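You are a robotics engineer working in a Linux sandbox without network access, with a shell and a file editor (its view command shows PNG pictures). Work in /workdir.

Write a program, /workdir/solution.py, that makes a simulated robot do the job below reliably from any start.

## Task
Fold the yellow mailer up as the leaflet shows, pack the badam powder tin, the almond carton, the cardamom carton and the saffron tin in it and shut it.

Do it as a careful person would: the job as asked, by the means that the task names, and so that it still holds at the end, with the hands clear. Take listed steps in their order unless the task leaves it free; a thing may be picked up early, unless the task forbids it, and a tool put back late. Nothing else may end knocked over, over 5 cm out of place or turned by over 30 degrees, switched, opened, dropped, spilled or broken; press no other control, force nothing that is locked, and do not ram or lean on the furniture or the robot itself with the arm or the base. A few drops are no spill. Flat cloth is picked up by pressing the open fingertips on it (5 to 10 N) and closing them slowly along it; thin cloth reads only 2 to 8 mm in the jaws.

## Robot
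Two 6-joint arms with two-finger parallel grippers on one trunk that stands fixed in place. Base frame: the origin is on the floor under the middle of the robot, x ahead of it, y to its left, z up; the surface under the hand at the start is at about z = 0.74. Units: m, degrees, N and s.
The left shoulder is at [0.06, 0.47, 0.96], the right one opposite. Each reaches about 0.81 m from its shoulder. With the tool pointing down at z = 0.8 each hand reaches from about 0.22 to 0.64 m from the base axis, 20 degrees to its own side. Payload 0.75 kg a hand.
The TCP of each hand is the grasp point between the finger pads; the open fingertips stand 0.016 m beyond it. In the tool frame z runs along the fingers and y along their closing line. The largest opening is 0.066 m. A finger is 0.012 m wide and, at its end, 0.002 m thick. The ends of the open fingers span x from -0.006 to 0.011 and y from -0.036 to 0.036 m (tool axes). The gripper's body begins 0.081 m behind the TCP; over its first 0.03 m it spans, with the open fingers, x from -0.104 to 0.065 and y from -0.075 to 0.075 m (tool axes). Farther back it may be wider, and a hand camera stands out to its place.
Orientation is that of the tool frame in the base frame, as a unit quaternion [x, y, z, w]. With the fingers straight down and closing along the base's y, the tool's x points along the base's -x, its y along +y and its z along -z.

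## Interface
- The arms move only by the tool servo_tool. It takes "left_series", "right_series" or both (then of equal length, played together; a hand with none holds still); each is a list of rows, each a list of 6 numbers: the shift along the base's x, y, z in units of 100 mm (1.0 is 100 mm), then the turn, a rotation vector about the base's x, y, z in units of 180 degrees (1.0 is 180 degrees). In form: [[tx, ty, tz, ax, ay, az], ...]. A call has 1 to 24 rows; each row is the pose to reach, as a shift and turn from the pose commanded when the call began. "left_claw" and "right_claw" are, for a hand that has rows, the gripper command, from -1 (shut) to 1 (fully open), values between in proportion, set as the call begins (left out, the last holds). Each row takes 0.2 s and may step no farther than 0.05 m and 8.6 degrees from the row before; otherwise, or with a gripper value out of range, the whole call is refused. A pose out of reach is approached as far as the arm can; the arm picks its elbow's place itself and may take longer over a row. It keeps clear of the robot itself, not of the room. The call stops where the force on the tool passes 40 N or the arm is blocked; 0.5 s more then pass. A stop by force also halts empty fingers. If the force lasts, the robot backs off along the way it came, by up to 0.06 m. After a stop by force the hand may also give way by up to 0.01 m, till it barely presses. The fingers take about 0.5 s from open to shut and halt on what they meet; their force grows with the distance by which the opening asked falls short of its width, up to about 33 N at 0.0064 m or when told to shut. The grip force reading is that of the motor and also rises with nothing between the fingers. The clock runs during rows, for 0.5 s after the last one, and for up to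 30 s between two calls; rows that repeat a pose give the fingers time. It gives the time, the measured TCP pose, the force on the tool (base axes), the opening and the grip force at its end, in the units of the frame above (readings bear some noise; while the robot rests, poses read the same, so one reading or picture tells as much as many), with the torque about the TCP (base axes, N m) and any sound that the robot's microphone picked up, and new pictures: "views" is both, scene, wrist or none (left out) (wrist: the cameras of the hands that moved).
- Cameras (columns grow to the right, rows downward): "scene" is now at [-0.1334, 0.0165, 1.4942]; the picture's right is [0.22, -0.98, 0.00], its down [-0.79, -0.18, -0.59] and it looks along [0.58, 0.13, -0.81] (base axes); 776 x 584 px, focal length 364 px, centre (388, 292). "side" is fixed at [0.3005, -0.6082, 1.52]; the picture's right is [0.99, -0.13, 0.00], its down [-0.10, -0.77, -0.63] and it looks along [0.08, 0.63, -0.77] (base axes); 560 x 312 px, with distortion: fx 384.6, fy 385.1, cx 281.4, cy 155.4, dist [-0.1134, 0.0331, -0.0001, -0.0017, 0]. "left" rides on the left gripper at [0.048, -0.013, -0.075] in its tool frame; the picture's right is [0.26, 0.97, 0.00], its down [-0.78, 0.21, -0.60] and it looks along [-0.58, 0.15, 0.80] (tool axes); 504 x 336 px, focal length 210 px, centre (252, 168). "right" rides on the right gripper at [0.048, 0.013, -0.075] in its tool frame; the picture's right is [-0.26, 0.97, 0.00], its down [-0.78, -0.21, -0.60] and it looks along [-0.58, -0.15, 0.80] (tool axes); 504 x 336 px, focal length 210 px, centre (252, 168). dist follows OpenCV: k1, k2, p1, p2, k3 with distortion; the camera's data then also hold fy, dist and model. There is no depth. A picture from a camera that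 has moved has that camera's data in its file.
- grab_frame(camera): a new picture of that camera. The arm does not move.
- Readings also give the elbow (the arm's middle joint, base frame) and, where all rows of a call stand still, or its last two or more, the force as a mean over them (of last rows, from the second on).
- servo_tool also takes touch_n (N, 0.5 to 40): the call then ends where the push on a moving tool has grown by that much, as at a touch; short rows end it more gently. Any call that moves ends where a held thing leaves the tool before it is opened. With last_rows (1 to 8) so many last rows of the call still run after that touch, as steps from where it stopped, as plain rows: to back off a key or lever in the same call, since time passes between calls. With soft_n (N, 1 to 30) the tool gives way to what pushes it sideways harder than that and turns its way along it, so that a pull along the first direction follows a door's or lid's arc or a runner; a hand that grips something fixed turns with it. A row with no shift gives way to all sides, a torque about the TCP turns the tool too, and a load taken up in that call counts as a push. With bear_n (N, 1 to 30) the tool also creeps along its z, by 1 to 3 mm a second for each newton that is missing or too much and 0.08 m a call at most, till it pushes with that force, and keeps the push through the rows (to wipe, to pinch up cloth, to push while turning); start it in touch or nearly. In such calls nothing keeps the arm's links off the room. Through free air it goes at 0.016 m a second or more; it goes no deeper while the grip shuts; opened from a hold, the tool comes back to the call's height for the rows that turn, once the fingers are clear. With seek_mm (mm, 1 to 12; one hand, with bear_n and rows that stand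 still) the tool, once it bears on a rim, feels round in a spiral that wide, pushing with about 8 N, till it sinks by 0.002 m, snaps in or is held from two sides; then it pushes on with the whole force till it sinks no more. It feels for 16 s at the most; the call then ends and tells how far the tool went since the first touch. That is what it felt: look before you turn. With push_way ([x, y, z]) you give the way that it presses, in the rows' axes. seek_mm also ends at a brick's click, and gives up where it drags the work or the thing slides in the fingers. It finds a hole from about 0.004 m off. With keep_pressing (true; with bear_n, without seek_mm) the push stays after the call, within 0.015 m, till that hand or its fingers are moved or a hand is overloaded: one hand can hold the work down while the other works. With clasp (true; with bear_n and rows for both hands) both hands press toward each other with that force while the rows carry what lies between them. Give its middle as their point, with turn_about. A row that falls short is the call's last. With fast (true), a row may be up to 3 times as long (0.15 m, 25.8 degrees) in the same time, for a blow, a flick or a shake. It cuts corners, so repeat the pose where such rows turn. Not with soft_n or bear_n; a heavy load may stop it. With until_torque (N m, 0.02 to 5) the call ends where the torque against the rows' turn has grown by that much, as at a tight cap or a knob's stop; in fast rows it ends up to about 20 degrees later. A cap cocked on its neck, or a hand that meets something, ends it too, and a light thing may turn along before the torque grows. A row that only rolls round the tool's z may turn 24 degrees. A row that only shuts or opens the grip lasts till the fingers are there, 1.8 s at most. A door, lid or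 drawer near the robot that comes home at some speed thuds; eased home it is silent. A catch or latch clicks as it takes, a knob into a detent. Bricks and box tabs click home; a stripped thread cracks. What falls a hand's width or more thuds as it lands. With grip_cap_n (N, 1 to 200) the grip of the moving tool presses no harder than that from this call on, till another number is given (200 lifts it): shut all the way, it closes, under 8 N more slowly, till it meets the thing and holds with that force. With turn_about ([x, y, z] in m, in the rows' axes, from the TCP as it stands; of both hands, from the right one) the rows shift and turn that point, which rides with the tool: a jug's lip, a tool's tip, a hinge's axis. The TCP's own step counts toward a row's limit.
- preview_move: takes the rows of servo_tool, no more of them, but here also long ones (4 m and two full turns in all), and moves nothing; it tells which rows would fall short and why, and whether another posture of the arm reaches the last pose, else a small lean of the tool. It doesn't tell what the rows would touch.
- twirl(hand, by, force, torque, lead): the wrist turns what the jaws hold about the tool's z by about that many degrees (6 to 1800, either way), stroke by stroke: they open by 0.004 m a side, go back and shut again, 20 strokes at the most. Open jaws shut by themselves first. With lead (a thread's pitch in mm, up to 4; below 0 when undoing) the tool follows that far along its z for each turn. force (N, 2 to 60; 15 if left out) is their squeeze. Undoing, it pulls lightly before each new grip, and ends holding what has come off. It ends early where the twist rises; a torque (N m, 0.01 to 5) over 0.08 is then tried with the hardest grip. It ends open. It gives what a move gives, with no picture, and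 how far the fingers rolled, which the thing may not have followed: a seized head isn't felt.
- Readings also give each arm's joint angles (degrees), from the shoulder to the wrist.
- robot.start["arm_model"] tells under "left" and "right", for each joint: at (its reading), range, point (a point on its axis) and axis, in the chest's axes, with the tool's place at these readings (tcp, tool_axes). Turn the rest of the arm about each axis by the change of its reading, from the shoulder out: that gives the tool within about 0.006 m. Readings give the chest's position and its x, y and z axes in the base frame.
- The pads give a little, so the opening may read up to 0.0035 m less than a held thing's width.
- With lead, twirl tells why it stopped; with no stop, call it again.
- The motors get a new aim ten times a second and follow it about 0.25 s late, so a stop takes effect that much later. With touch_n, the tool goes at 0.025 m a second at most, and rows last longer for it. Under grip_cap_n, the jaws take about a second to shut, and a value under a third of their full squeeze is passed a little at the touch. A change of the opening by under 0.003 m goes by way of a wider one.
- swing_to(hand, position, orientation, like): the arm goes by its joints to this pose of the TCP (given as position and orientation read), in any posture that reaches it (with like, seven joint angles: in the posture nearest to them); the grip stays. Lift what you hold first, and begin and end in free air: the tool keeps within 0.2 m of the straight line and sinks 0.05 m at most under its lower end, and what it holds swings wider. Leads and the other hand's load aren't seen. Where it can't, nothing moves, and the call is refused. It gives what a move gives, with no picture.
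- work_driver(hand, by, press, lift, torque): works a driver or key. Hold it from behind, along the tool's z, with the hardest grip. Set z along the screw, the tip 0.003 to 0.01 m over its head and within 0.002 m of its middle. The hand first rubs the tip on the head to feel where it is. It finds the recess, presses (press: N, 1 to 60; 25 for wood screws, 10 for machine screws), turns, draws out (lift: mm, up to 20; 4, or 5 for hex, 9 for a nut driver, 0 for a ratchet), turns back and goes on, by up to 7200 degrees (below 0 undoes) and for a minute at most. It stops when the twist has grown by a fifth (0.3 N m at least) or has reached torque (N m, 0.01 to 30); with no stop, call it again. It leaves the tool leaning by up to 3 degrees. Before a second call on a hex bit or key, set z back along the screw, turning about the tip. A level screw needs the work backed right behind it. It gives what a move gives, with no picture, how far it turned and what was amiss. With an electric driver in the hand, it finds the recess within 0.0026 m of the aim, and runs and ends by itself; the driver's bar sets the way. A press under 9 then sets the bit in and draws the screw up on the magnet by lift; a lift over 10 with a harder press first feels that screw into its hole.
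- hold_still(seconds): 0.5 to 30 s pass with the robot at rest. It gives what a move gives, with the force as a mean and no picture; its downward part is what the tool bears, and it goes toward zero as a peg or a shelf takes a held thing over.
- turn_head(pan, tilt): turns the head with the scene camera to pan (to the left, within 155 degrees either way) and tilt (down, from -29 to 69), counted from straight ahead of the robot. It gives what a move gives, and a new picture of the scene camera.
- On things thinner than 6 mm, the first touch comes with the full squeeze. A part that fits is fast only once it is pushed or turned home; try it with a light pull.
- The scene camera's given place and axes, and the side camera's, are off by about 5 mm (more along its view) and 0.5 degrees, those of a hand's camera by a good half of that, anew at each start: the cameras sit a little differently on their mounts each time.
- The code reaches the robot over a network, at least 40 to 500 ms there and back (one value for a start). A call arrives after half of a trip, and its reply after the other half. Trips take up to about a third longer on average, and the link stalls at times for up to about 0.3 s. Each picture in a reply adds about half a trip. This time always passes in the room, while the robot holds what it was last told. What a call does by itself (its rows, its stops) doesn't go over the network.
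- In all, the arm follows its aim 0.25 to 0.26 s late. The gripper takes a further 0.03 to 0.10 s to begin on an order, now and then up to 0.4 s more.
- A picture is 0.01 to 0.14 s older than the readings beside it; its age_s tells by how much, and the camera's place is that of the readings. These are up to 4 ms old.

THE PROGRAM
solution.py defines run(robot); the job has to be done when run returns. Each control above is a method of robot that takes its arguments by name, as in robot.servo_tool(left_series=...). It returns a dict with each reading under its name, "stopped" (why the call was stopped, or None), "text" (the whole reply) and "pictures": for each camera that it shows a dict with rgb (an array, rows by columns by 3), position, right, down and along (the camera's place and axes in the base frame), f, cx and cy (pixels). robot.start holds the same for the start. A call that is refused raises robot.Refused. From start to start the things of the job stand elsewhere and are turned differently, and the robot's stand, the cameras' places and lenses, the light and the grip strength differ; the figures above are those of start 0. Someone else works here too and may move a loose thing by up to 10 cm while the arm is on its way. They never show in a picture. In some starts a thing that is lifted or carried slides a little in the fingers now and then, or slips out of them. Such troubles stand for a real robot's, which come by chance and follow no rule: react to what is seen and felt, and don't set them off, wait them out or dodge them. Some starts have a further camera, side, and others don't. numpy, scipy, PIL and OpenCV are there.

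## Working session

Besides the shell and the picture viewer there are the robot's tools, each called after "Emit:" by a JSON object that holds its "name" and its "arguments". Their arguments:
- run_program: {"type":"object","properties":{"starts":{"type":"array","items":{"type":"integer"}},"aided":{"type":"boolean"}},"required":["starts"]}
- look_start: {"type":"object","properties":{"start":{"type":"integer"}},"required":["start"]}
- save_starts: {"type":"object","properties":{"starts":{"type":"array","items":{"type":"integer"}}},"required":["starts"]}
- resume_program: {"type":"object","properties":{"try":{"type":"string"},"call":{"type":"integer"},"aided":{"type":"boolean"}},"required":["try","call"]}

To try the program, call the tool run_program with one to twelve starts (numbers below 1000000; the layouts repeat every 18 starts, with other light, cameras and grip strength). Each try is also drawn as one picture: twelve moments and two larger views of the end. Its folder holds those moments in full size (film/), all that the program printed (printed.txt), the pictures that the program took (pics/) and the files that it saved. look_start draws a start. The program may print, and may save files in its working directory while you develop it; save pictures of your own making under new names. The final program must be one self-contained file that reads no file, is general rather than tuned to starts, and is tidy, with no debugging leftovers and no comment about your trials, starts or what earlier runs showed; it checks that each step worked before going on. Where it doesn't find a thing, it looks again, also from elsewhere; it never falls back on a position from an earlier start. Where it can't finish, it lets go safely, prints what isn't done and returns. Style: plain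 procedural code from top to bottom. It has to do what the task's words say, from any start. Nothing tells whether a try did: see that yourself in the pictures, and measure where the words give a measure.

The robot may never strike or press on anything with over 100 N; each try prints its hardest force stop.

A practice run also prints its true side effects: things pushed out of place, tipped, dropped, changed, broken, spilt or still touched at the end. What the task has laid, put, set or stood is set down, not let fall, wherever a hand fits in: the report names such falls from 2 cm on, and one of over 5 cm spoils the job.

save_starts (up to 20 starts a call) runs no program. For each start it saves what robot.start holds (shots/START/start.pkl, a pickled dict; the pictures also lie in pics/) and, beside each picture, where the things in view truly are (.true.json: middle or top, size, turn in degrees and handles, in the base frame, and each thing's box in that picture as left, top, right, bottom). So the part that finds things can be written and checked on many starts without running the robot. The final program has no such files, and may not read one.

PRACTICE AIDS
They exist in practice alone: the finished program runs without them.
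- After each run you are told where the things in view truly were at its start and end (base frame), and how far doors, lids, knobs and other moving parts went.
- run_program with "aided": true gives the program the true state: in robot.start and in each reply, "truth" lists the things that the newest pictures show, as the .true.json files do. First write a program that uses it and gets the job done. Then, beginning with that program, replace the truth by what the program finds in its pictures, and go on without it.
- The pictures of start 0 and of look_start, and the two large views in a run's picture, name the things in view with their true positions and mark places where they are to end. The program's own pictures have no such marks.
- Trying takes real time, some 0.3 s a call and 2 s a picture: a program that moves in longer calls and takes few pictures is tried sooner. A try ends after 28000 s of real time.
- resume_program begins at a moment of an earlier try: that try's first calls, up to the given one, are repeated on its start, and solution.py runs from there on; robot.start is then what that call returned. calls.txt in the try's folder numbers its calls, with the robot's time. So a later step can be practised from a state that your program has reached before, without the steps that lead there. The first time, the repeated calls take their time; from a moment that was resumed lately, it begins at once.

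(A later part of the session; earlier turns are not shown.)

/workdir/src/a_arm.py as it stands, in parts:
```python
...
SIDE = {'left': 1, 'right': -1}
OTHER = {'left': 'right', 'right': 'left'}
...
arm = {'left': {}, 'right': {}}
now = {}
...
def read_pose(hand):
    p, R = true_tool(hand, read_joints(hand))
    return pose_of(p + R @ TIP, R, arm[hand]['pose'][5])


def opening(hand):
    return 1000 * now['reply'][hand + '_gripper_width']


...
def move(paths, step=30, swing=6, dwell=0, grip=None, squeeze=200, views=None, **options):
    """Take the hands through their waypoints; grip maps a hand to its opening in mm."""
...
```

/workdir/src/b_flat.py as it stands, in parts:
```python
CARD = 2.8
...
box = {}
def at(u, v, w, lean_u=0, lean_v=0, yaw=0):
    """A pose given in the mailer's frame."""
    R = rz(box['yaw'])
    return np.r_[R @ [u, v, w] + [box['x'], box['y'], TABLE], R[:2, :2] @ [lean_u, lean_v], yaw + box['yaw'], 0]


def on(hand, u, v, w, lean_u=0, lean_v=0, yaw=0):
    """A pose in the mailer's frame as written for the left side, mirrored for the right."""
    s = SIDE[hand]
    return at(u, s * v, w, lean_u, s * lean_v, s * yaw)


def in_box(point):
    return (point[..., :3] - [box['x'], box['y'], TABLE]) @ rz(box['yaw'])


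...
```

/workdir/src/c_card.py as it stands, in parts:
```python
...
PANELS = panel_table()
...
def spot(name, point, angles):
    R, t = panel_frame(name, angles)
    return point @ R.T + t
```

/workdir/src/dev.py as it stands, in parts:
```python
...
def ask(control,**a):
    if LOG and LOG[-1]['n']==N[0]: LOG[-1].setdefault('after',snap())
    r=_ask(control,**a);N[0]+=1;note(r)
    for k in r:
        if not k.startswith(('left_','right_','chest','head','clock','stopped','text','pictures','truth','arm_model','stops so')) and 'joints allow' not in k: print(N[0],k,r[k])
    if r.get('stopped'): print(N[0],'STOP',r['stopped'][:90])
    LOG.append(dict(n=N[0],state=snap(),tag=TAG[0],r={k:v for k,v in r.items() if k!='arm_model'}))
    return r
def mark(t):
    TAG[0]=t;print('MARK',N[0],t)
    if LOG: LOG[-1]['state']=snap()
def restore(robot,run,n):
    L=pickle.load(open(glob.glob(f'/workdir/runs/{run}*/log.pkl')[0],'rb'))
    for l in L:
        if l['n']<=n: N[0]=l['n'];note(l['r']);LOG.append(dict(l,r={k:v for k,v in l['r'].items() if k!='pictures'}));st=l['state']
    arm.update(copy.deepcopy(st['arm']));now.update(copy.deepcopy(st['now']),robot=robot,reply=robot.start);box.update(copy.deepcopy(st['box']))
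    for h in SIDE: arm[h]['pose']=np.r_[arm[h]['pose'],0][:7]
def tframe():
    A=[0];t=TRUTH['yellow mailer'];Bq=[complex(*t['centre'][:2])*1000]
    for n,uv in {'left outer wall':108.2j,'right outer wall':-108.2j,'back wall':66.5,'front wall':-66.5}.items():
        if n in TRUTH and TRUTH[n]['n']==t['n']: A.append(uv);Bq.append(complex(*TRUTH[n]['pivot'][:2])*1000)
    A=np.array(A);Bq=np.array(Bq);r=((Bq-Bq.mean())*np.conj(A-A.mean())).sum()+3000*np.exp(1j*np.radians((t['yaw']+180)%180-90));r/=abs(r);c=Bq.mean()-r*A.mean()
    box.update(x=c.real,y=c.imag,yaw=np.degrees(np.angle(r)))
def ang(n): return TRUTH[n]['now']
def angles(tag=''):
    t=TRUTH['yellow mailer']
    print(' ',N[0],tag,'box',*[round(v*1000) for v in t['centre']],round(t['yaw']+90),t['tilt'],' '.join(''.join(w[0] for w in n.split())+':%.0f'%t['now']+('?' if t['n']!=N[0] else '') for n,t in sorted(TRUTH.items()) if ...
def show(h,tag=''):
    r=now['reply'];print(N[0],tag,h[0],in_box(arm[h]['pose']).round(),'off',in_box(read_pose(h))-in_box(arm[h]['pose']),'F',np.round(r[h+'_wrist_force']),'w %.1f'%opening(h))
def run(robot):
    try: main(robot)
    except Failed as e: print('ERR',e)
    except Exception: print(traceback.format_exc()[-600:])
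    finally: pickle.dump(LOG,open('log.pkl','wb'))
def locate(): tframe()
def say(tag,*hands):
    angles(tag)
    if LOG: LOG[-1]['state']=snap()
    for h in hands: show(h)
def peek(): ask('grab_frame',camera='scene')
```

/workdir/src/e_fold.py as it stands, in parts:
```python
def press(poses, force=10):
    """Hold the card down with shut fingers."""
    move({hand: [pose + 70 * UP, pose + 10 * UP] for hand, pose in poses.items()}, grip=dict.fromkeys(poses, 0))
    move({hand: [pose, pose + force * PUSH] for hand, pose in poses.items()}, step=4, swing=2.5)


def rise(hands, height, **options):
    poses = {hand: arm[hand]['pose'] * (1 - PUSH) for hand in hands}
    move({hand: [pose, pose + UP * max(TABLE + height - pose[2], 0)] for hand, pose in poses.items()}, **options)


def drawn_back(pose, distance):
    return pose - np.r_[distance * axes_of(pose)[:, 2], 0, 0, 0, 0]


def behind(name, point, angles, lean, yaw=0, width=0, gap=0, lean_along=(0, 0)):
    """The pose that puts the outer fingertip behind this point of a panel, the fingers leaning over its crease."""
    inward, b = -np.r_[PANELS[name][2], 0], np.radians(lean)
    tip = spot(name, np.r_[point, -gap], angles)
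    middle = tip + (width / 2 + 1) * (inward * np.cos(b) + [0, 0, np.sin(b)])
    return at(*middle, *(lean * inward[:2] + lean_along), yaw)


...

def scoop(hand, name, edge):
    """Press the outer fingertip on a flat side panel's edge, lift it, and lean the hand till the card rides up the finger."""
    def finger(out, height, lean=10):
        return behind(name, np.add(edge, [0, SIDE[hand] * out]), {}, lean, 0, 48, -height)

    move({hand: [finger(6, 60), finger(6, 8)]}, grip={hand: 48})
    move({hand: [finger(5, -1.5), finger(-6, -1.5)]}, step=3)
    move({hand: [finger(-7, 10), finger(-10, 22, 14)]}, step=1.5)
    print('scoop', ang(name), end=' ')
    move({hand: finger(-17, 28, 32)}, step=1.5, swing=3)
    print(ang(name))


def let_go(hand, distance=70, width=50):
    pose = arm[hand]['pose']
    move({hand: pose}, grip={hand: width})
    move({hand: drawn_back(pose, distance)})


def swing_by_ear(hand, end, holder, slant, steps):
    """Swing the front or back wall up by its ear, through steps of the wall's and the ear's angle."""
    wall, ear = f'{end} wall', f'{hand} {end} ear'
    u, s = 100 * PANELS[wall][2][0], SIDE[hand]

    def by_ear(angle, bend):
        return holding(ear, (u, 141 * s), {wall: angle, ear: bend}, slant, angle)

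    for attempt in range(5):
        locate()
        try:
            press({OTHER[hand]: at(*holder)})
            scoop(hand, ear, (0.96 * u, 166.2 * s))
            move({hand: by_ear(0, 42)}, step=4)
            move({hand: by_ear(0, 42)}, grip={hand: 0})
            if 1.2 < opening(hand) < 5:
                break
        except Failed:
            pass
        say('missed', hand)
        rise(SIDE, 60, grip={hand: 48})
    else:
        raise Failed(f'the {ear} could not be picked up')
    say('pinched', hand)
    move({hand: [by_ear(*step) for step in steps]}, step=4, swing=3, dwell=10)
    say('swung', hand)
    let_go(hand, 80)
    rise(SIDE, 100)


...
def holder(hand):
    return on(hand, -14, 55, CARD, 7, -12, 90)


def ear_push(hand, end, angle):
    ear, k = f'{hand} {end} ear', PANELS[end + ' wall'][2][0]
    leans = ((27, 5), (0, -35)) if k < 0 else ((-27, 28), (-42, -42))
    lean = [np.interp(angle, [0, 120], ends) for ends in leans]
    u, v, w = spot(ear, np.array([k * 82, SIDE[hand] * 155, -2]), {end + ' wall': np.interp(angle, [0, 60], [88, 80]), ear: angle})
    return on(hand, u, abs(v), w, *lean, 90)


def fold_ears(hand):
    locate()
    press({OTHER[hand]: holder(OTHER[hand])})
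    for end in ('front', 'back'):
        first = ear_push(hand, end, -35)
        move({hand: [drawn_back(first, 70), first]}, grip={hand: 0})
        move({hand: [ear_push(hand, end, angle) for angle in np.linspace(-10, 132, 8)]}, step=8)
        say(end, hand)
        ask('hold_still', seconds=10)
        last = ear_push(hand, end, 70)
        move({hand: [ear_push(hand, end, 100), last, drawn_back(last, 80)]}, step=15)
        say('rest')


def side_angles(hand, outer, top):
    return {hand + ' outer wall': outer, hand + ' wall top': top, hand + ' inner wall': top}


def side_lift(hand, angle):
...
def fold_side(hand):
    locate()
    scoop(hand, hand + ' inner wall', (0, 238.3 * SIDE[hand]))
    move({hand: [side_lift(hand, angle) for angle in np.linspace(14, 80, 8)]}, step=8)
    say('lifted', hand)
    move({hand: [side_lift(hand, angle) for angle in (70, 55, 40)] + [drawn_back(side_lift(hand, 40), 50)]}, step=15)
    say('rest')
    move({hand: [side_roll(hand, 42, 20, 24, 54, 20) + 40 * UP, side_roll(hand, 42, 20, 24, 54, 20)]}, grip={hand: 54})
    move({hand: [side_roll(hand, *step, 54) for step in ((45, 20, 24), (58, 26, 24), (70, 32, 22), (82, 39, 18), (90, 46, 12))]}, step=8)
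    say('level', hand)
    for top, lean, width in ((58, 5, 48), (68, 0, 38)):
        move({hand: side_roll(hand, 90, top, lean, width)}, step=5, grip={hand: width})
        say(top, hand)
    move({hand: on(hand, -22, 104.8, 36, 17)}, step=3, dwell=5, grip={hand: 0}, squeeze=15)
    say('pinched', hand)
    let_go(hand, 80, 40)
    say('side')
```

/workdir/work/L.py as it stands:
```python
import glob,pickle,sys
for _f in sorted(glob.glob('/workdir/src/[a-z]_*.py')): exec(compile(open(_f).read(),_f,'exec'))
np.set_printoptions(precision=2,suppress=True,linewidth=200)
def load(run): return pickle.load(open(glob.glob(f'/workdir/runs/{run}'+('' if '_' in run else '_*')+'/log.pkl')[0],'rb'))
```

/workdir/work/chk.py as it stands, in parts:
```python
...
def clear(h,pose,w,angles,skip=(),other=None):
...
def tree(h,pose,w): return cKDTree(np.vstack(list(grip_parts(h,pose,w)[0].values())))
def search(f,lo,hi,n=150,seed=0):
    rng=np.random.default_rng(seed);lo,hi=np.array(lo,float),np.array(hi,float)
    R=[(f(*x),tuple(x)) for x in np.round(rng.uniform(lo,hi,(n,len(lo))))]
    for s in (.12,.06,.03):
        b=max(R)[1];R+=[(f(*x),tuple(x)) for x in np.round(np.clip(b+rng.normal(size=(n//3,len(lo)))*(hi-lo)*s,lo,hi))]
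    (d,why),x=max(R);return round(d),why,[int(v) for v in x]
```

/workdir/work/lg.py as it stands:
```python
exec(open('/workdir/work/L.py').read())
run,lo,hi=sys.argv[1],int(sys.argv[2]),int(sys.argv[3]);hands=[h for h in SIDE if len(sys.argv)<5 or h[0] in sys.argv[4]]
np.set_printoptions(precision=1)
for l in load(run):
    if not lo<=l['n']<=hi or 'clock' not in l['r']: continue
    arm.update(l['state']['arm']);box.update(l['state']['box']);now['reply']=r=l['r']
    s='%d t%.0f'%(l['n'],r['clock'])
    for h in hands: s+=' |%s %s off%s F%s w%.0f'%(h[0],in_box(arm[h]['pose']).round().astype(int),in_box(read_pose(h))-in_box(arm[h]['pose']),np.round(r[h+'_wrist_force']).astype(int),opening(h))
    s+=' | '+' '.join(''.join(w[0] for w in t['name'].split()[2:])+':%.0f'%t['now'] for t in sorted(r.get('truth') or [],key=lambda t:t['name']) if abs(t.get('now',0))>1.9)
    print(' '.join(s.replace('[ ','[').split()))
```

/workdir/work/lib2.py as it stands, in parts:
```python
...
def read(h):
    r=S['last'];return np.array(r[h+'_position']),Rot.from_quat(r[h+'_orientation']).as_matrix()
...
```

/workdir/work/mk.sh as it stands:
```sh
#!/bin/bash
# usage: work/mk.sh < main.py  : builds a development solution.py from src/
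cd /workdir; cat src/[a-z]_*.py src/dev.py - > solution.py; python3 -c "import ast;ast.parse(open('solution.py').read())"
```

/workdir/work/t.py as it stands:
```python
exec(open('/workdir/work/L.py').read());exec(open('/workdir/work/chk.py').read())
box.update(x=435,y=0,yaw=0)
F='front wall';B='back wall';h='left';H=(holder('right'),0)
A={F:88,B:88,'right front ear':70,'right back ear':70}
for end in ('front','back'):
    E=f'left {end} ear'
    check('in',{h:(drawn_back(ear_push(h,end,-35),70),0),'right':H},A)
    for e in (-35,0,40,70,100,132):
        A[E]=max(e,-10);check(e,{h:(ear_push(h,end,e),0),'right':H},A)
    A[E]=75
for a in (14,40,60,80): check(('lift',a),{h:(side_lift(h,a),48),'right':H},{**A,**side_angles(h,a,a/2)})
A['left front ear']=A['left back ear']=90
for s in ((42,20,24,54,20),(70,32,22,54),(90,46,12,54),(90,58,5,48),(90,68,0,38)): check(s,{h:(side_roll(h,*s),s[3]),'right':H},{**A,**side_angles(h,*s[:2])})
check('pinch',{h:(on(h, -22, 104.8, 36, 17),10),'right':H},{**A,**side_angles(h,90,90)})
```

```bash
cd /workdir; python3 - <<'E'
s=open('src/e_fold.py').read()
s=s.replace("""    leans = ((27, 5), (0, -35)) if k < 0 else ((-27, 28), (-42, -42))
    lean = [np.interp(angle, [0, 120], ends) for ends in leans]
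""","""    attitudes = ((25, 0, -90), (27, 0, -90), (12, -25, -90), (5, -35, -90)) if k < 0 else ((-16, -42, -155), (-25, -36, -155), (0, -38, -165), (27, -14, -185))
    attitude = [np.interp(angle, [-30, 10, 85, 128], column) for column in zip(*attitudes)]
""").replace("abs(v), w, *lean, 90)","abs(v), w, *attitude)")
s=s.replace("move({hand: [drawn_back(first, 70), first]}, grip={hand: 0})","move({hand: [on(hand, 0, 230, 110, 0, -10, -120), first + on(hand, 0, 45, 50) - at(0, 0, 0), first]}, grip={hand: 0})")
open('src/e_fold.py','w').write(s)
E
sed -i "s/drawn_back(ear_push(h,end,-35),70)/ear_push(h,end,-35)+on(h,0,45,50)-at(0,0,0)/" work/t.py; python3 work/t.py | head -14
```

```text
in 
-35 
0 l.fing-lfe:0
40 l.fing-lfe:-1
70 l:r404 q[ 15.  17. -60.] l.fing-lfe:-1
100 l.fing-lfe:-1
132 l.fing-lfe:-1
in 
-35 
0 l.fing-lbe:-1
40 l:r505 q[  47.   62. -162.] l.fing-lbe:-1 l.rail-llw:-1
70 l:UNREACH l.fing-lbe:-1 l.rail-llw:-1
100 l:r446 q[  44.   26. -172.] l.fing-lbe:-0 l.cam-llw:-0
132 l.fing-lbe:-1 l.cam-llw:14 HANDS 31 rail cam
```

```bash
cd /workdir; cat > work/t2.py <<'E'
exec(open('/workdir/work/L.py').read());exec(open('/workdir/work/chk.py').read())
box.update(x=430,y=0,yaw=0);h='left';T=tree('right',holder('right'),0)
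def f(*x):
    K=np.reshape(x,(3,3));best=(99,'')
    for e in (125,0,90,30,60,-30):
        A={'front wall':85,'back wall':86,'left front ear':70,'left back ear':max(e,-8)}
        p=spot('left back ear',np.array([np.interp(e,[40,125],[84,92]),155,-2]),{**A,'left back ear':e,'back wall':82})
        d,w=clear(h,at(*p,*[np.interp(e,[0,60,125],c) for c in K.T]),0,A,('left back ear',),T)
        best=min(best,(d,w+str(e)))
        if d<-10: break
    return best
import sys
print(search(f,*[((-27,-45,85,-10,-48,60,18,-25,30),(-20,-30,110,20,-30,110,32,-5,75)),((-27,-50,-110,-15,-50,-90,18,-30,-90),(-20,-30,-30,20,-30,-10,34,-5,-20))][int(sys.argv[1])],120))
E
python3 work/t2.py 0 & python3 work/t2.py 1; wait
```

```text
(7, 'left lid wing30', [-24, -50, -76, 12, -47, -81, 25, -20, -70])
(10, 'left lid wing90', [-22, -39, 108, 11, -48, 88, 25, -17, 64])
```

```bash
cd /workdir; python3 - <<'E'
s=open('src/e_fold.py').read()
s=s.replace("""((25, 0, -90), (27, 0, -90), (12, -25, -90), (5, -35, -90)) if k < 0 else ((-16, -42, -155), (-25, -36, -155), (0, -38, -165), (27, -14, -185))""","((27, 0, -90), (12, -18, -90), (5, -35, -90)) if k < 0 else ((-24, -50, -76), (12, -47, -81), (25, -20, -70))").replace("[-30, 10, 85, 128]","[0, 60, 125]").replace("np.array([k * 82, SIDE","np.array([k * np.interp(angle, [40, 125], [83, 92]), SIDE")
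open('src/e_fold.py','w').write(s)
E
python3 work/t.py | head -14 | tr '\n' ';'
work/mk.sh <<'E'
def main(robot):
    restore(robot,'044',124);tframe();rise(['left'],30)
    fold_ears('right');rise(SIDE,130);move({h:on(h,-20,200,130,5,-10,90) for h in SIDE})
    fold_ears('left');move({'left':on('left',0,230,120)});mark('ears')
    fold_side('left');mark('left side')
    rise(SIDE,130,views='both')
E
```

```text
in ;-35 ;0 l.fing-lfe:0;40 l.fing-lfe:-1;70 l.fing-lfe:-1;100 l.fing-lfe:-1;132 l.fing-lfe:-1;in ;-35 l:UNREACH l.rail-table:13;0 l.fing-lbe:-1;40 l.fing-lbe:-0 l.brk-llw:1;70 l.fing-lbe:-1;100 l:r421 q[ 57.  12. -89.] l.fing-lfe:1 l.fing-lbe:-1 l.rail-llw:1;132 l:r456 q[-13.  17. -13.] l.fing-lbe:-1 l.rail-lid:12 l.rail-llw:1;
```

Emit:
{"name": "resume_program", "arguments": {"try": "044_start1", "call": 124, "aided": true}}

```text
start 1: the program ran to its end; ended at 376 s after 8 calls; force stops 0; side effects: gift box is still touched; picture: runs/046_start1/film.png
truly, at the start (base frame, m): yellow mailer middle [0.33, -0.029, 0.741], turned -90.0 degrees; badam powder tin middle [0.447, 0.238, 0.753], turned -17.0 degrees; yellow mailer inside top [0.334, -0.029, 0.743], turned -90.0 degrees; almond carton middle [0.295, 0.334, 0.75], turned -36.0 degrees; cardamom carton middle [0.445, -0.321, 0.749], turned 63.0 degrees; saffron tin middle [0.508, -0.227, 0.748], turned -90.0 degrees; yellow mailer left inner wall middle [0.331, 0.18, 0.741], turned to 0.0 degrees (shut 90.0, open 0.0); yellow mailer left wall top middle [0.331, 0.146, 0.741], turned to 0.0 degrees (shut 90.0, open 0.0); yellow mailer left outer wall middle [0.331, 0.111, 0.741], turned to 0.0 degrees (shut 90.0, open 0.0); yellow mailer left back ear middle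 [0.428, 0.105, 0.741], turned to 0.0 degrees (shut 90.0, open 0.0); yellow mailer right outer wall middle [0.33, -0.169, 0.741], turned to 0.0 degrees (shut 90.0, open 0.0); yellow mailer right wall top middle [0.33, -0.204, 0.741], turned to 0.0 degrees (shut 90.0, open 0.0); yellow mailer left front ear middle [0.234, 0.106, 0.741], turned to -0.0 degrees (shut 90.0, open 0.0); yellow mailer right front ear middle [0.233, -0.164, 0.741], turned to -0.0 degrees (shut 90.0, open 0.0); yellow mailer left lid wing middle [0.527, 0.091, 0.741], turned to 0.0 degrees (shut 90.0, open 0.0); yellow mailer right inner wall middle [0.33, -0.238, 0.741], turned to 0.0 degrees (shut 90.0, open 0.0)
truly, at the end (base frame, m): yellow mailer middle [0.458, 0.022, 0.741], turned -77.0 degrees; badam powder tin middle [0.59, 0.261, 0.753], turned -13.0 degrees; yellow mailer inside top [0.462, 0.023, 0.743], turned -77.0 degrees; almond carton middle [0.295, 0.334, 0.75], turned -36.0 degrees; cardamom carton middle [0.579, -0.352, 0.749], turned 0.0 degrees; saffron tin middle [0.588, -0.262, 0.748], turned -89.0 degrees; yellow mailer front wall middle [0.391, 0.006, 0.773], turned to 86.2 degrees (shut 90.0, open 0.0); yellow mailer left outer wall middle [0.425, 0.158, 0.742], turned to 0.8 degrees (shut 90.0, open 0.0); yellow mailer left front ear middle [0.358, 0.137, 0.772], turned to -3.4 degrees (shut 90.0, open 0.0); yellow mailer right front ear middle [0.425, -0.124, 0.772], turned to 5.3 degrees (shut 90.0, open 0.0); yellow mailer back wall middle [0.527, 0.038, 0.773], turned to 80.4 degrees (shut 90.0, open 0.0); yellow mailer left wall top middle [0.417, 0.192, 0.742], turned to -0.3 degrees (shut 90.0, open 0.0); yellow mailer left back ear middle [0.5, 0.17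, 0.771], turned to -8.4 degrees (shut 90.0, open 0.0); yellow mailer left inner wall middle [0.409, 0.225, 0.743], turned to 0.4 degrees (shut 90.0, open 0.0); yellow mailer right wall top middle [0.498, -0.148, 0.742], turned to 1.3 degrees (shut 90.0, open 0.0); yellow mailer right outer wall middle [0.49, -0.114, 0.741], turned to -0.0 degrees (shut 90.0, open 0.0)
truly, parts that move: yellow mailer left inner wall turns from 90 (shut) to 0 (open) degrees: 0 at the start, 0 to 0.4 on the way, 0.4 at the end; yellow mailer left wall top turns from 90 (shut) to 0 (open) degrees: 0 at the start, -0.3 to 0 on the way, -0.3 at the end; yellow mailer left outer wall turns from 90 (shut) to 0 (open) degrees: 0 at the start, 0 to 1 on the way, 0.8 at the end; yellow mailer left back ear turns from 90 (shut) to 0 (open) degrees: 0 at the start, -8.4 to 0 on the way, -8.4 at the end; yellow mailer right outer wall turns from 90 (shut) to 0 (open) degrees: 0 at the start, -2.7 to 0 on the way, -0 at the end; yellow mailer right wall top turns from 90 (shut) to 0 (open) degrees: 0 at the start, 0 to 2.1 on the way, 1.3 at the end; yellow mailer left front ear turns from 90 (shut) to 0 (open) degrees: -0 at the start, -3.5 to -0 on the way, -3.4 at the end; yellow mailer right front ear turns from 90 (shut) to 0 (open) degrees: -0 at the start, -10.6 to 19.6 on the way, 5.3 at the end
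  130 front box 457 20 743 13 1 bw:80 fw:102 lbe:-8 lfe:-4 rbe:-2? rfe:20 row:-3 rwt:2
130  r [-32. -74.  33.] off [ 16.  -25.7 -10.5] F [-12. -36.   8.] w 0.0
  132 rest box 458 22 741 13 0 bw:80 fw:86 lbe:-8 lfe:-3 rbe:-2? rfe:5
ERR the right hand cannot reach [ 535. -157.  773.  -25.   50.   77.    0.]
```

```bash
cd /workdir
python3 - <<'E'
s=open('src/e_fold.py').read()
a=s.index('def ear_push(');b=s.index('def side_angles(')
s=s[:a]+'''def ear_push(hand, end, angle):
    ear, k = f'{hand} {end} ear', PANELS[end + ' wall'][2][0]
    lean = (8, -20) if k < 0 else (np.interp(angle, [0, 110], [-12, 26]), np.interp(angle, [50, 110], [-50, -42]))
    u, v, w = spot(ear, np.array([k * 96, SIDE[hand] * 151, -2]), {end + ' wall': 81, ear: angle})
    return on(hand, u, abs(v), w, *lean, 90)


def fold_ear(hand, end):
    """Push an ear well past square while the other hand holds the base and keeps the wall from leaning in."""
    locate()
    press({OTHER[hand]: on(OTHER[hand], -41, 55, CARD, 7, -12, 90) if end == 'front' else on(OTHER[hand], 4, 55, CARD, 0, -12, 90)})
    say('held')
    first = ear_push(hand, end, -35)
    move({hand: [first + on(hand, 0, 45, 60) - at(0, 0, 0), first]}, grip={hand: 0})
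    move({hand: [ear_push(hand, end, angle) for angle in np.linspace(-10, 40, 3)]}, step=6)
    say(end, hand)
    move({hand: [ear_push(hand, end, angle) for angle in np.linspace(40, 132, 6)]}, step=6)
    say(end, hand)
    ask('hold_still', seconds=10)
    last = ear_push(hand, end, 70)
    move({hand: [ear_push(hand, end, 100), last, drawn_back(last, 80), on(hand, 0, 230, 110, 0, -20, 90)]}, step=15)
    rise([OTHER[hand]], 40)
    say('rest')


'''+s[b:]
s=s.replace("    locate()\n    scoop(hand, hand + ' inner wall'","    locate()\n    press({OTHER[hand]: holder(OTHER[hand])})\n    scoop(hand, hand + ' inner wall'")
open('src/e_fold.py','w').write(s)
E
sed -i 's/F:88,B:88/F:81,B:81/; s/on(h,0,45,50)/on(h,0,45,60)/' work/t.py; python3 work/t.py | head -14 | tr '\n' ';'
work/mk.sh <<'E'
def main(robot):
    restore(robot,'044',124);tframe();rise(['left'],30)
    for h in ('right','left'):
        for end in ('front','back'): fold_ear(h,end)
        rise(SIDE,130);move({h:on(h,-20,200,130,5,-10,90) for h in SIDE},views='scene')
    mark('ears')
    fold_side('left');mark('left side')
    rise(SIDE,130,views='both')
E
```

```text
in ;-35 l:r353 q[ 27.  18. 111.];0 l.fing-lfe:-1;40 l.fing-lfe:-1;70 l.fing-lfe:-1;100 l.fing-lfe:-1;132 l.fing-lfe:-1;in ;-35 l.brk-table:4;0 l.fing-lbe:-1 l.brk-table:8;40 l.fing-lbe:-1;70 l.fing-lbe:-1;100 l.fing-lbe:-1;132 l.fing-lfe:2 l.fing-lbe:-1 l.rail-fw:12 l.rail-lfe:12;
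```

Emit:
{"name": "resume_program", "arguments": {"try": "044_start1", "call": 124, "aided": true}}

```text
start 1: the program ran to its end; ended at 505 s after 54 calls; force stops 0; side effects: none; picture: runs/047_start1/film.png
truly, at the start (base frame, m): yellow mailer middle [0.33, -0.029, 0.741], turned -90.0 degrees; badam powder tin middle [0.447, 0.238, 0.753], turned -17.0 degrees; yellow mailer inside top [0.334, -0.029, 0.743], turned -90.0 degrees; almond carton middle [0.295, 0.334, 0.75], turned -36.0 degrees; cardamom carton middle [0.445, -0.321, 0.749], turned 63.0 degrees; saffron tin middle [0.508, -0.227, 0.748], turned -90.0 degrees; yellow mailer left inner wall middle [0.331, 0.18, 0.741], turned to 0.0 degrees (shut 90.0, open 0.0); yellow mailer left wall top middle [0.331, 0.146, 0.741], turned to 0.0 degrees (shut 90.0, open 0.0); yellow mailer left outer wall middle [0.331, 0.111, 0.741], turned to 0.0 degrees (shut 90.0, open 0.0); yellow mailer left back ear middle [0.428, 0.105, 0.741], turned to 0.0 degrees (shut 90.0, open 0.0); yellow mailer right outer wall middle [0.33, -0.169, 0.741], turned to 0.0 degrees (shut 90.0, open 0.0); yellow mailer right wall top middle [0.33, -0.204, 0.741], turned to 0.0 degrees (shut 90.0, open 0.0); yellow mailer left front ear middle [0.234, 0.106, 0.741], turned to -0.0 degrees (shut 90.0, open 0.0); yellow mailer right front ear middle [0.233, -0.164, 0.741], turned to -0.0 degrees (shut 90.0, open 0.0); yellow mailer left lid wing middle [0.527, 0.091, 0.741], turned to 0.0 degrees (shut 90.0, open 0.0); yellow mailer right inner wall middle [0.33, -0.238, 0.741], turned to 0.0 degrees (shut 90.0, open 0.0)
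truly, at the end (base frame, m): yellow mailer middle [0.434, 0.005, 0.741], turned -89.0 degrees; badam powder tin middle [0.59, 0.261, 0.753], turned -13.0 degrees; yellow mailer inside top [0.438, 0.005, 0.743], turned -89.0 degrees; almond carton middle [0.295, 0.334, 0.75], turned -36.0 degrees; cardamom carton middle [0.579, -0.352, 0.749], turned 0.0 degrees; saffron tin middle [0.588, -0.262, 0.748], turned -89.0 degrees; yellow mailer left front ear middle [0.39, 0.113, 0.777], turned to 82.5 degrees (shut 90.0, open 0.0); yellow mailer right front ear middle [0.392, -0.105, 0.777], turned to 80.9 degrees (shut 90.0, open 0.0); yellow mailer right lid wing middle [0.53, -0.115, 0.868], turned to 0.1 degrees (shut 90.0, open 0.0); yellow mailer lid middle [0.529, 0.005, 0.866], turned to -0.3 degrees (shut 90.0, open 0.0); yellow mailer right back ear middle [0.479, -0.106, 0.777], turned to 79.2 degrees (shut 90.0, open 0.0); yellow mailer left back ear middle [0.477, 0.115, 0.777], turned to 80.1 degrees (shut 90.0, open 0.0); yellow mailer front wall middle [0.362, 0.004, 0.772], turned to 79.2 degrees (shut 90.0, open 0.0); yellow mailer left lid wing middle [0.528, 0.126, 0.868], turned to 0.1 degrees (shut 90.0, open 0.0); yellow mailer left outer wall middle [0.433, 0.145, 0.741], turned to 0.0 degrees (shut 90.0, open 0.0); yellow mailer back wall middle [0.507, 0.005, 0.772], turned to 77.4 degrees (shut 90.0, open 0.0)
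truly, parts that move: yellow mailer left inner wall turns from 90 (shut) to 0 (open) degrees: 0 at the start, -1.2 to 11.2 on the way, -1.2 at the end; yellow mailer left wall top turns from 90 (shut) to 0 (open) degrees: 0 at the start, -0.3 to 10.7 on the way, 5.9 at the end; yellow mailer left outer wall turns from 90 (shut) to 0 (open) degrees: 0 at the start, 0 to 2.6 on the way, 0 at the end; yellow mailer left back ear turns from 90 (shut) to 0 (open) degrees: 0 at the start, -8.4 to 135.4 on the way, 80.1 at the end; yellow mailer right outer wall turns from 90 (shut) to 0 (open) degrees: 0 at the start, 0 to 0.1 on the way, 0.1 at the end; yellow mailer right wall top turns from 90 (shut) to 0 (open) degrees: 0 at the start, 0 to 0.8 on the way, 0.7 at the end; yellow mailer left front ear turns from 90 (shut) to 0 (open) degrees: -0 at the start, -3.5 to 139.1 on the way, 82.5 at the end; yellow mailer right front ear turns from 90 (shut) to 0 (open) degrees: -0 at the start, -10.6 to 136.7 on the way, 80.9 at the end
lfe:-4 rbe:-2 rfe:48
129  r [ -44. -142.   35.] off [-0.2  1.9 -0.8] F [-12.  -8.   3.] w 0.0
  130 front box 434 1 741 1 0 bw:81 fw:81 lbe:-8? lfe:-4 rbe:-2 rfe:137
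130  r [-35. -76.  36.] off [ 2.4 -0.7  0.5] F [ -8. -12.   4.] w 0.0
  133 rest box 433 2 742 1 0 bw:81 fw:78 lbe:-8 lfe:-4 rbe:-2 rfe:137?
  135 held box 433 2 741 1 0 bw:81 fw:78 lbe:-8 lfe:-4 rbe:-2? rfe:137?
  137 back box 433 2 741 1 0 bw:81 fw:78 lbe:-8 lfe:-3? rbe:37 rfe:81
137  r [  44. -142.   35.] off [ 5.3 -1.1  3.1] F [15.  4. -8.] w 0.0
  138 back box 433 2 741 1 0 bw:80 fw:78 lbe:-8 lfe:-3 rbe:132 rfe:81
138  r [ 35. -76.  36.] off [ 2.2 -1.   1.9] F [ -9. -10.   5.] w 0.0
  141 rest box 433 3 741 1 0 bw:76 fw:78 lbe:-8 lfe:-3 rbe:134? rfe:81?
  145 held box 433 3 741 1 0 bw:76 fw:78 lbe:-8? lfe:-3 rbe:79 rfe:81
  147 front box 433 3 741 1 0 bw:76? fw:83 lbe:-8 lfe:47 rbe:79 rfe:81
147  l [-44. 142.  35.] off [ 0.7 -1.7  1.3] F [-10.   7.   2.] w 0.2
  148 front box 433 3 741 0 0 bw:76 fw:82 lbe:-8 lfe:138 rbe:79 rfe:81
148  l [-35.  76.  36.] off [ 3.  -0.2  2.3] F [-6. 10.  5.] w 0.2
  151 rest box 432 3 741 0 0 bw:76 fw:79 lbe:-8? lfe:139? rbe:79 rfe:81
  153 held box 434 4 741 0 0 bw:76 fw:79 lbe:-8? lfe:139? rbe:79 rfe:81
  155 back box 434 4 741 0 0 bw:81 fw:79 lbe:41 lfe:139? rbe:79 rfe:81
155  l [ 44. 142.  35.] off [4.2 2.  1.3] F [12. -3. -9.] w 0.2
  156 back box 434 5 741 0 0 bw:79 fw:79 lbe:133 lfe:82 rbe:79 rfe:81
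156  l [35. 76. 36.] off [2.6 0.4 2.6] F [-8.  8.  5.] w 0.2
  159 rest box 434 4 741 0 0 bw:78 fw:79 lbe:135? lfe:82? rbe:79 rfe:81
MARK 161 ears
scoop 5.3 11.2
  169 lifted box 434 4 741 1 0 bw:77 fw:79 lbe:80 lfe:82 liw:11? lwt:11? rbe:79 rfe:81
169  l [-16.  47.  96.] off [ 1.7 -0.8  3.3] F [-7. 10.  2.] w 48.1
  170 rest box 434 4 741 1 0 bw:77 fw:79 lbe:80 lfe:82 liw:11? lwt:11? rbe:79 rfe:81
  172 level box 434 4 741 1 0 bw:77 fw:79 lbe:80 lfe:82 lwt:6 rbe:79 rfe:81
172  l [-22.  91.  63.] off [ 1.5 -1.6  2.2] F [-7. 10.  2.] w 54.0
  173 58 box 434 4 741 1 0 bw:77 fw:79 lbe:80 lfe:84 lwt:6 rbe:79 rfe:81
173  l [-22.  91.  50.] off [ 1.7 -2.6  2.8] F [-8. 12.  4.] w 48.0
  174 68 box 434 4 741 1 0 bw:77 fw:79 lbe:80 lfe:86 lwt:6 rbe:79 rfe:81
174  l [-22.  93.  39.] off [ 1.3 -2.   2.2] F [-7. 11.  3.] w 38.4
  175 pinched box 434 4 741 1 0 bw:77 fw:79 lbe:80 lfe:90 lwt:6 rbe:79 rfe:81
175  l [-22. 105.  36.] off [ 1.4 -0.5  0.2] F [  8. -11.  -1.] w 1.9
  177 side box 434 4 741 1 0 bw:77 fw:79 lbe:80 lfe:82 lwt:6? rbe:79 rfe:81
MARK 177 left side
```

```bash
cd /workdir; python3 work/lg.py 047 164 169 l | sed 's/bw:.*lfe:82//; s/rbe.*//'; sed -i "s/    restore(robot,'044'.*//" /dev/null
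```

```text
164 t472 |l [ 0 220 12] off[2.5 -0.7 2.5] F[2 0 5] w48 | bw:78 fw:79 lbe:80 
165 t474 |l [ 0 208 3] off[3.5 6.4 1.8] F[-15 14 11] w49 | bw:78 fw:79 lbe:80 
166 t478 |l [ 0 204 28] off[4.5 8.3 -3.7] F[6 2 -6] w50 | bw:78 fw:79 lbe:80 liw:5 low:3 lwt:6 
167 t481 |l [ 0 200 41] off[5.1 12. -3.8] F[5 8 -4] w50 | bw:77 fw:79 lbe:80 liw:11 lwt:11 
168 t484 |l [-9 135 112] off[1.1 -0.6 -1.9] F[0 0 -6] w48 |  
169 t488 |l [-16 47 96] off[1.7 -0.8 3.3] F[-7 10 2] w48 |  sed: couldn't edit /dev/null: not a regular file
```

```bash
cd /workdir; python3 - <<'E'
s=open('src/e_fold.py').read()
a=s.index('def scoop(');b=s.index('def let_go(')
s=s[:a]+'''def at_edge(hand, name, edge, out, height, lean=10):
    return behind(name, np.add(edge, [0, SIDE[hand] * out]), {}, lean, 0, 48, -height)


def curl(hand, name, edge):
    """Press a fingertip against a flat side panel's edge and lift it by friction till the card keeps a bend."""
    def path(*steps):
        return {hand: [at_edge(hand, name, edge, *step) for step in steps]}

    move(path((6, 60), (6, 8)), grip={hand: 48})
    move(path((5, -1.5), (-6, -1.5)), step=3)
    move(path((-7, 10), (-10, 22, 13), (-14, 30, 16), (-18, 37, 20)), step=1.5)
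    say('curled', hand)
    move(path((8, 30, 28)), step=15)


def slip_under(hand, name, edge):
    def path(*steps):
        return {hand: [at_edge(hand, name, edge, *step, 32) for step in steps]}

    move(path((9, 30), (9, 8)), grip={hand: 48})
    move(path((7, 1), (-12, 1), (-17, 26)), step=3)


'''+s[b:]
s=s.replace("    scoop(hand, hand + ' inner wall', (0, 238.3 * SIDE[hand]))","    curl(hand, hand + ' inner wall', (0, 238.3 * SIDE[hand]))\n    say('rest')\n    slip_under(hand, hand + ' inner wall', (0, 238.3 * SIDE[hand]))\n    say('under', hand)")
open('src/e_fold.py','w').write(s)
s=open('src/dev.py').read()
s=s.replace("""def angles(tag=''):
    t=TRUTH['yellow mailer']
""","""LAST={}
def angles(tag=''):
    t=TRUTH['yellow mailer'];cur={''.join(w[0] for w in n.split()):t['now'] for n,t in sorted(TRUTH.items()) if 'now' in t}
    cur.update(x=t['centre'][0]*1000,y=t['centre'][1]*1000,z=t['centre'][2]*1000-741,yaw=t['yaw']+90,tilt=t['tilt'])
    ch={k:v for k,v in cur.items() if abs(v-LAST.get(k,0))>1.5};LAST.update(ch)
    print(N[0],tag,' '.join('%s:%.0f'%kv for kv in ch.items()),end=' ')
def angles_old(tag=''):
    t=TRUTH['yellow mailer']
""").replace("""    r=now['reply'];print(N[0],tag,h[0],in_box(arm[h]['pose']).round(),'off',in_box(read_pose(h))-in_box(arm[h]['pose']),'F',np.round(r[h+'_wrist_force']),'w %.1f'%opening(h))""","""    r=now['reply'];print('|',h[0],'off',*(in_box(read_pose(h))-in_box(arm[h]['pose'])).round().astype(int),'F%.0f'%np.linalg.norm(r[h+'_wrist_force']),'w%.1f'%opening(h),end=' ')""").replace("    for h in hands: show(h)\n","    for h in hands: show(h)\n    print()\n")
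open('src/dev.py','w').write(s)
E
work/mk.sh <<'E'
def main(robot):
    restore(robot,'047',161);tframe()
    move({h:on(h,-80,150,190,25,-15,0) for h in SIDE},views='both')
    move({'right':on('right',-20,150,150,5,-10,90)})
    fold_side('left');mark('left side')
    rise(SIDE,130,views='both')
E
```

```text
(no output)
```

Emit:
{"name": "resume_program", "arguments": {"try": "047_start1", "call": 161, "aided": true}}

```text
start 1: the program ran to its end; ended at 518 s after 22 calls; force stops 0; side effects: none; picture: runs/048_start1/film.png
truly, at the start (base frame, m): yellow mailer middle [0.33, -0.029, 0.741], turned -90.0 degrees; badam powder tin middle [0.447, 0.238, 0.753], turned -17.0 degrees; yellow mailer inside top [0.334, -0.029, 0.743], turned -90.0 degrees; almond carton middle [0.295, 0.334, 0.75], turned -36.0 degrees; cardamom carton middle [0.445, -0.321, 0.749], turned 63.0 degrees; saffron tin middle [0.508, -0.227, 0.748], turned -90.0 degrees; yellow mailer left inner wall middle [0.331, 0.18, 0.741], turned to 0.0 degrees (shut 90.0, open 0.0); yellow mailer left wall top middle [0.331, 0.146, 0.741], turned to 0.0 degrees (shut 90.0, open 0.0); yellow mailer left outer wall middle [0.331, 0.111, 0.741], turned to 0.0 degrees (shut 90.0, open 0.0); yellow mailer left back ear middle [0.428, 0.105, 0.741], turned to 0.0 degrees (shut 90.0, open 0.0); yellow mailer right outer wall middle [0.33, -0.169, 0.741], turned to 0.0 degrees (shut 90.0, open 0.0); yellow mailer right wall top middle [0.33, -0.204, 0.741], turned to 0.0 degrees (shut 90.0, open 0.0); yellow mailer left front ear middle [0.234, 0.106, 0.741], turned to -0.0 degrees (shut 90.0, open 0.0); yellow mailer right front ear middle [0.233, -0.164, 0.741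], turned to -0.0 degrees (shut 90.0, open 0.0); yellow mailer left lid wing middle [0.527, 0.091, 0.741], turned to 0.0 degrees (shut 90.0, open 0.0); yellow mailer right inner wall middle [0.33, -0.238, 0.741], turned to 0.0 degrees (shut 90.0, open 0.0)
truly, at the end (base frame, m): yellow mailer middle [0.434, 0.004, 0.741], turned -90.0 degrees; badam powder tin middle [0.59, 0.261, 0.753], turned -13.0 degrees; yellow mailer inside top [0.438, 0.004, 0.743], turned -90.0 degrees; almond carton middle [0.295, 0.334, 0.75], turned -36.0 degrees; cardamom carton middle [0.579, -0.352, 0.749], turned 0.0 degrees; saffron tin middle [0.588, -0.262, 0.748], turned -89.0 degrees; yellow mailer left inner wall middle [0.434, 0.132, 0.82], turned to 54.0 degrees (shut 90.0, open 0.0); yellow mailer left front ear middle [0.391, 0.113, 0.777], turned to 82.5 degrees (shut 90.0, open 0.0); yellow mailer left wall top middle [0.434, 0.153, 0.794], turned to 27.7 degrees (shut 90.0, open 0.0); yellow mailer lid middle [0.527, 0.004, 0.867], turned to -0.3 degrees (shut 90.0, open 0.0); yellow mailer right lid wing middle [0.527, -0.116, 0.868], turned to 0.1 degrees (shut 90.0, open 0.0); yellow mailer right front ear middle [0.392, -0.106, 0.777], turned to 80.9 degrees (shut 90.0, open 0.0); yellow mailer left outer wall middle [0.434, 0.132, 0.766], turned to 50.9 degrees (shut 90.0, open 0.0); yellow mailer right back ear middle [0.478, -0.106, 0.777], turned to 79.2 degrees (shut 90.0, open 0.0); yellow mailer left back ear middle [0.477, 0.114, 0.777], turned to 80.1 degrees (shut 90.0, open 0.0); yellow mailer left lid wing middle [0.526, 0.125, 0.868], turned to 0.1 degrees (shut 90.0, open 0.0)
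truly, parts that move: yellow mailer left inner wall turns from 90 (shut) to 0 (open) degrees: 0 at the start, 0 to 105.3 on the way, 54 at the end; yellow mailer left wall top turns from 90 (shut) to 0 (open) degrees: 0 at the start, -0.3 to 57.6 on the way, 27.7 at the end; yellow mailer left outer wall turns from 90 (shut) to 0 (open) degrees: 0 at the start, 0 to 93.3 on the way, 50.9 at the end; yellow mailer left back ear turns from 90 (shut) to 0 (open) degrees: 0 at the start, -8.4 to 135.4 on the way, 80.1 at the end; yellow mailer right outer wall turns from 90 (shut) to 0 (open) degrees: 0 at the start, 0 to 0.1 on the way, 0.1 at the end; yellow mailer right wall top turns from 90 (shut) to 0 (open) degrees: 0 at the start, 0 to 0.8 on the way, 0.7 at the end; yellow mailer left front ear turns from 90 (shut) to 0 (open) degrees: -0 at the start, -3.5 to 139.1 on the way, 82.5 at the end; yellow mailer right front ear turns from 90 (shut) to 0 (open) degrees: -0 at the start, -10.6 to 136.7 on the way, 80.9 at the end
169 curled bw:78 fw:79 lbe:80 lfe:82 liw:16 lwt:16 rbe:79 rfe:81 x:434 y:4 | l off 4 8 -2 F9 w49.3 
170 rest liw:1 lwt:1 
172 under liw:7 low:11 lwt:8 | l off 4 0 0 F11 w48.8 
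174 lifted lbe:105 lfe:107 liw:14 low:93 lwt:39 | l off 5 3 3 F15 w48.4 
175 rest lfe:82 liw:3 lwt:16 
177 level lfe:107 liw:22 lwt:58 | l off 5 -1 5 F16 w54.0 
178 58 lbe:100 lfe:102 liw:59 lwt:45 | l off 5 -4 9 F15 w47.5 
179 68 lbe:94 lfe:95 liw:87 low:91 lwt:37 | l off 6 -4 10 F18 w38.0 
180 pinched lbe:89 lfe:89 liw:105 low:89 lwt:33 | l off 6 -8 13 F13 w26.3 
182 side lfe:82 liw:54 low:51 lwt:28 
MARK 182 left side
```

```bash
cd /workdir
ls runs | tail -3; python3 work/lg.py 048 174 182 l; ls runs/048_start1/pics
```

```text
046_start1
047_start1
048_start1
174 t500 |l [-16 47 96] off[5.1 2.7 3.1] F[-8 12 3] w48 | bw:77 fw:79 lbe:105 lfe:107 liw:14 low:93 lwt:39 rbe:79 rfe:81
175 t503 |l [-15 172 151] off[0.4 0.9 -1.6] F[11 -7 -4] w48 | bw:77 fw:79 lfe:82 liw:3 lwt:16 rbe:79 rfe:81
176 t505 |l [-22 211 75] off[0.6 1.1 1.6] F[2 1 4] w54 | bw:77 fw:79 lfe:82 liw:3 low:45 lwt:16 rbe:79 rfe:81
177 t509 |l [-22 91 63] off[4.8 -0.8 5.3] F[-7 13 5] w54 | bw:77 fw:79 lbe:104 lfe:107 liw:22 low:93 lwt:58 rbe:79 rfe:81
178 t511 |l [-22 91 50] off[5. -3.9 8.7] F[-7 11 7] w48 | bw:77 fw:79 lbe:100 lfe:102 liw:59 low:92 lwt:45 rbe:79 rfe:81
179 t512 |l [-22 93 39] off[6. -4.3 9.9] F[-7 13 10] w38 | bw:77 fw:79 lbe:94 lfe:95 liw:87 low:91 lwt:37 rbe:79 rfe:81
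180 t514 |l [-22 105 36] off[6. -8.4 12.9] F[ 7 -11 0] w26 | bw:78 fw:79 lbe:89 lfe:89 liw:105 low:89 lwt:33 rbe:79 rfe:81
181 t515 |l [-22 105 36] off[5. -7.1 11.8] F[6 -8 -2] w40 | bw:78 fw:79 lbe:89 lfe:89 liw:96 low:88 lwt:37 rbe:79 rfe:81
182 t516 |l [-45 105 113] off[1.7 -0.8 -1.7] F[5 -6 -6] w40 | bw:78 fw:79 lfe:82 liw:54 low:51 lwt:28 rbe:79 rfe:81
209_scene.json
209_scene.png
210_left.json
210_left.png
210_right.json
210_right.png
210_scene.json
210_scene.png
232_left.json
232_left.png
232_right.json
232_right.png
232_scene.json
232_scene.png
```

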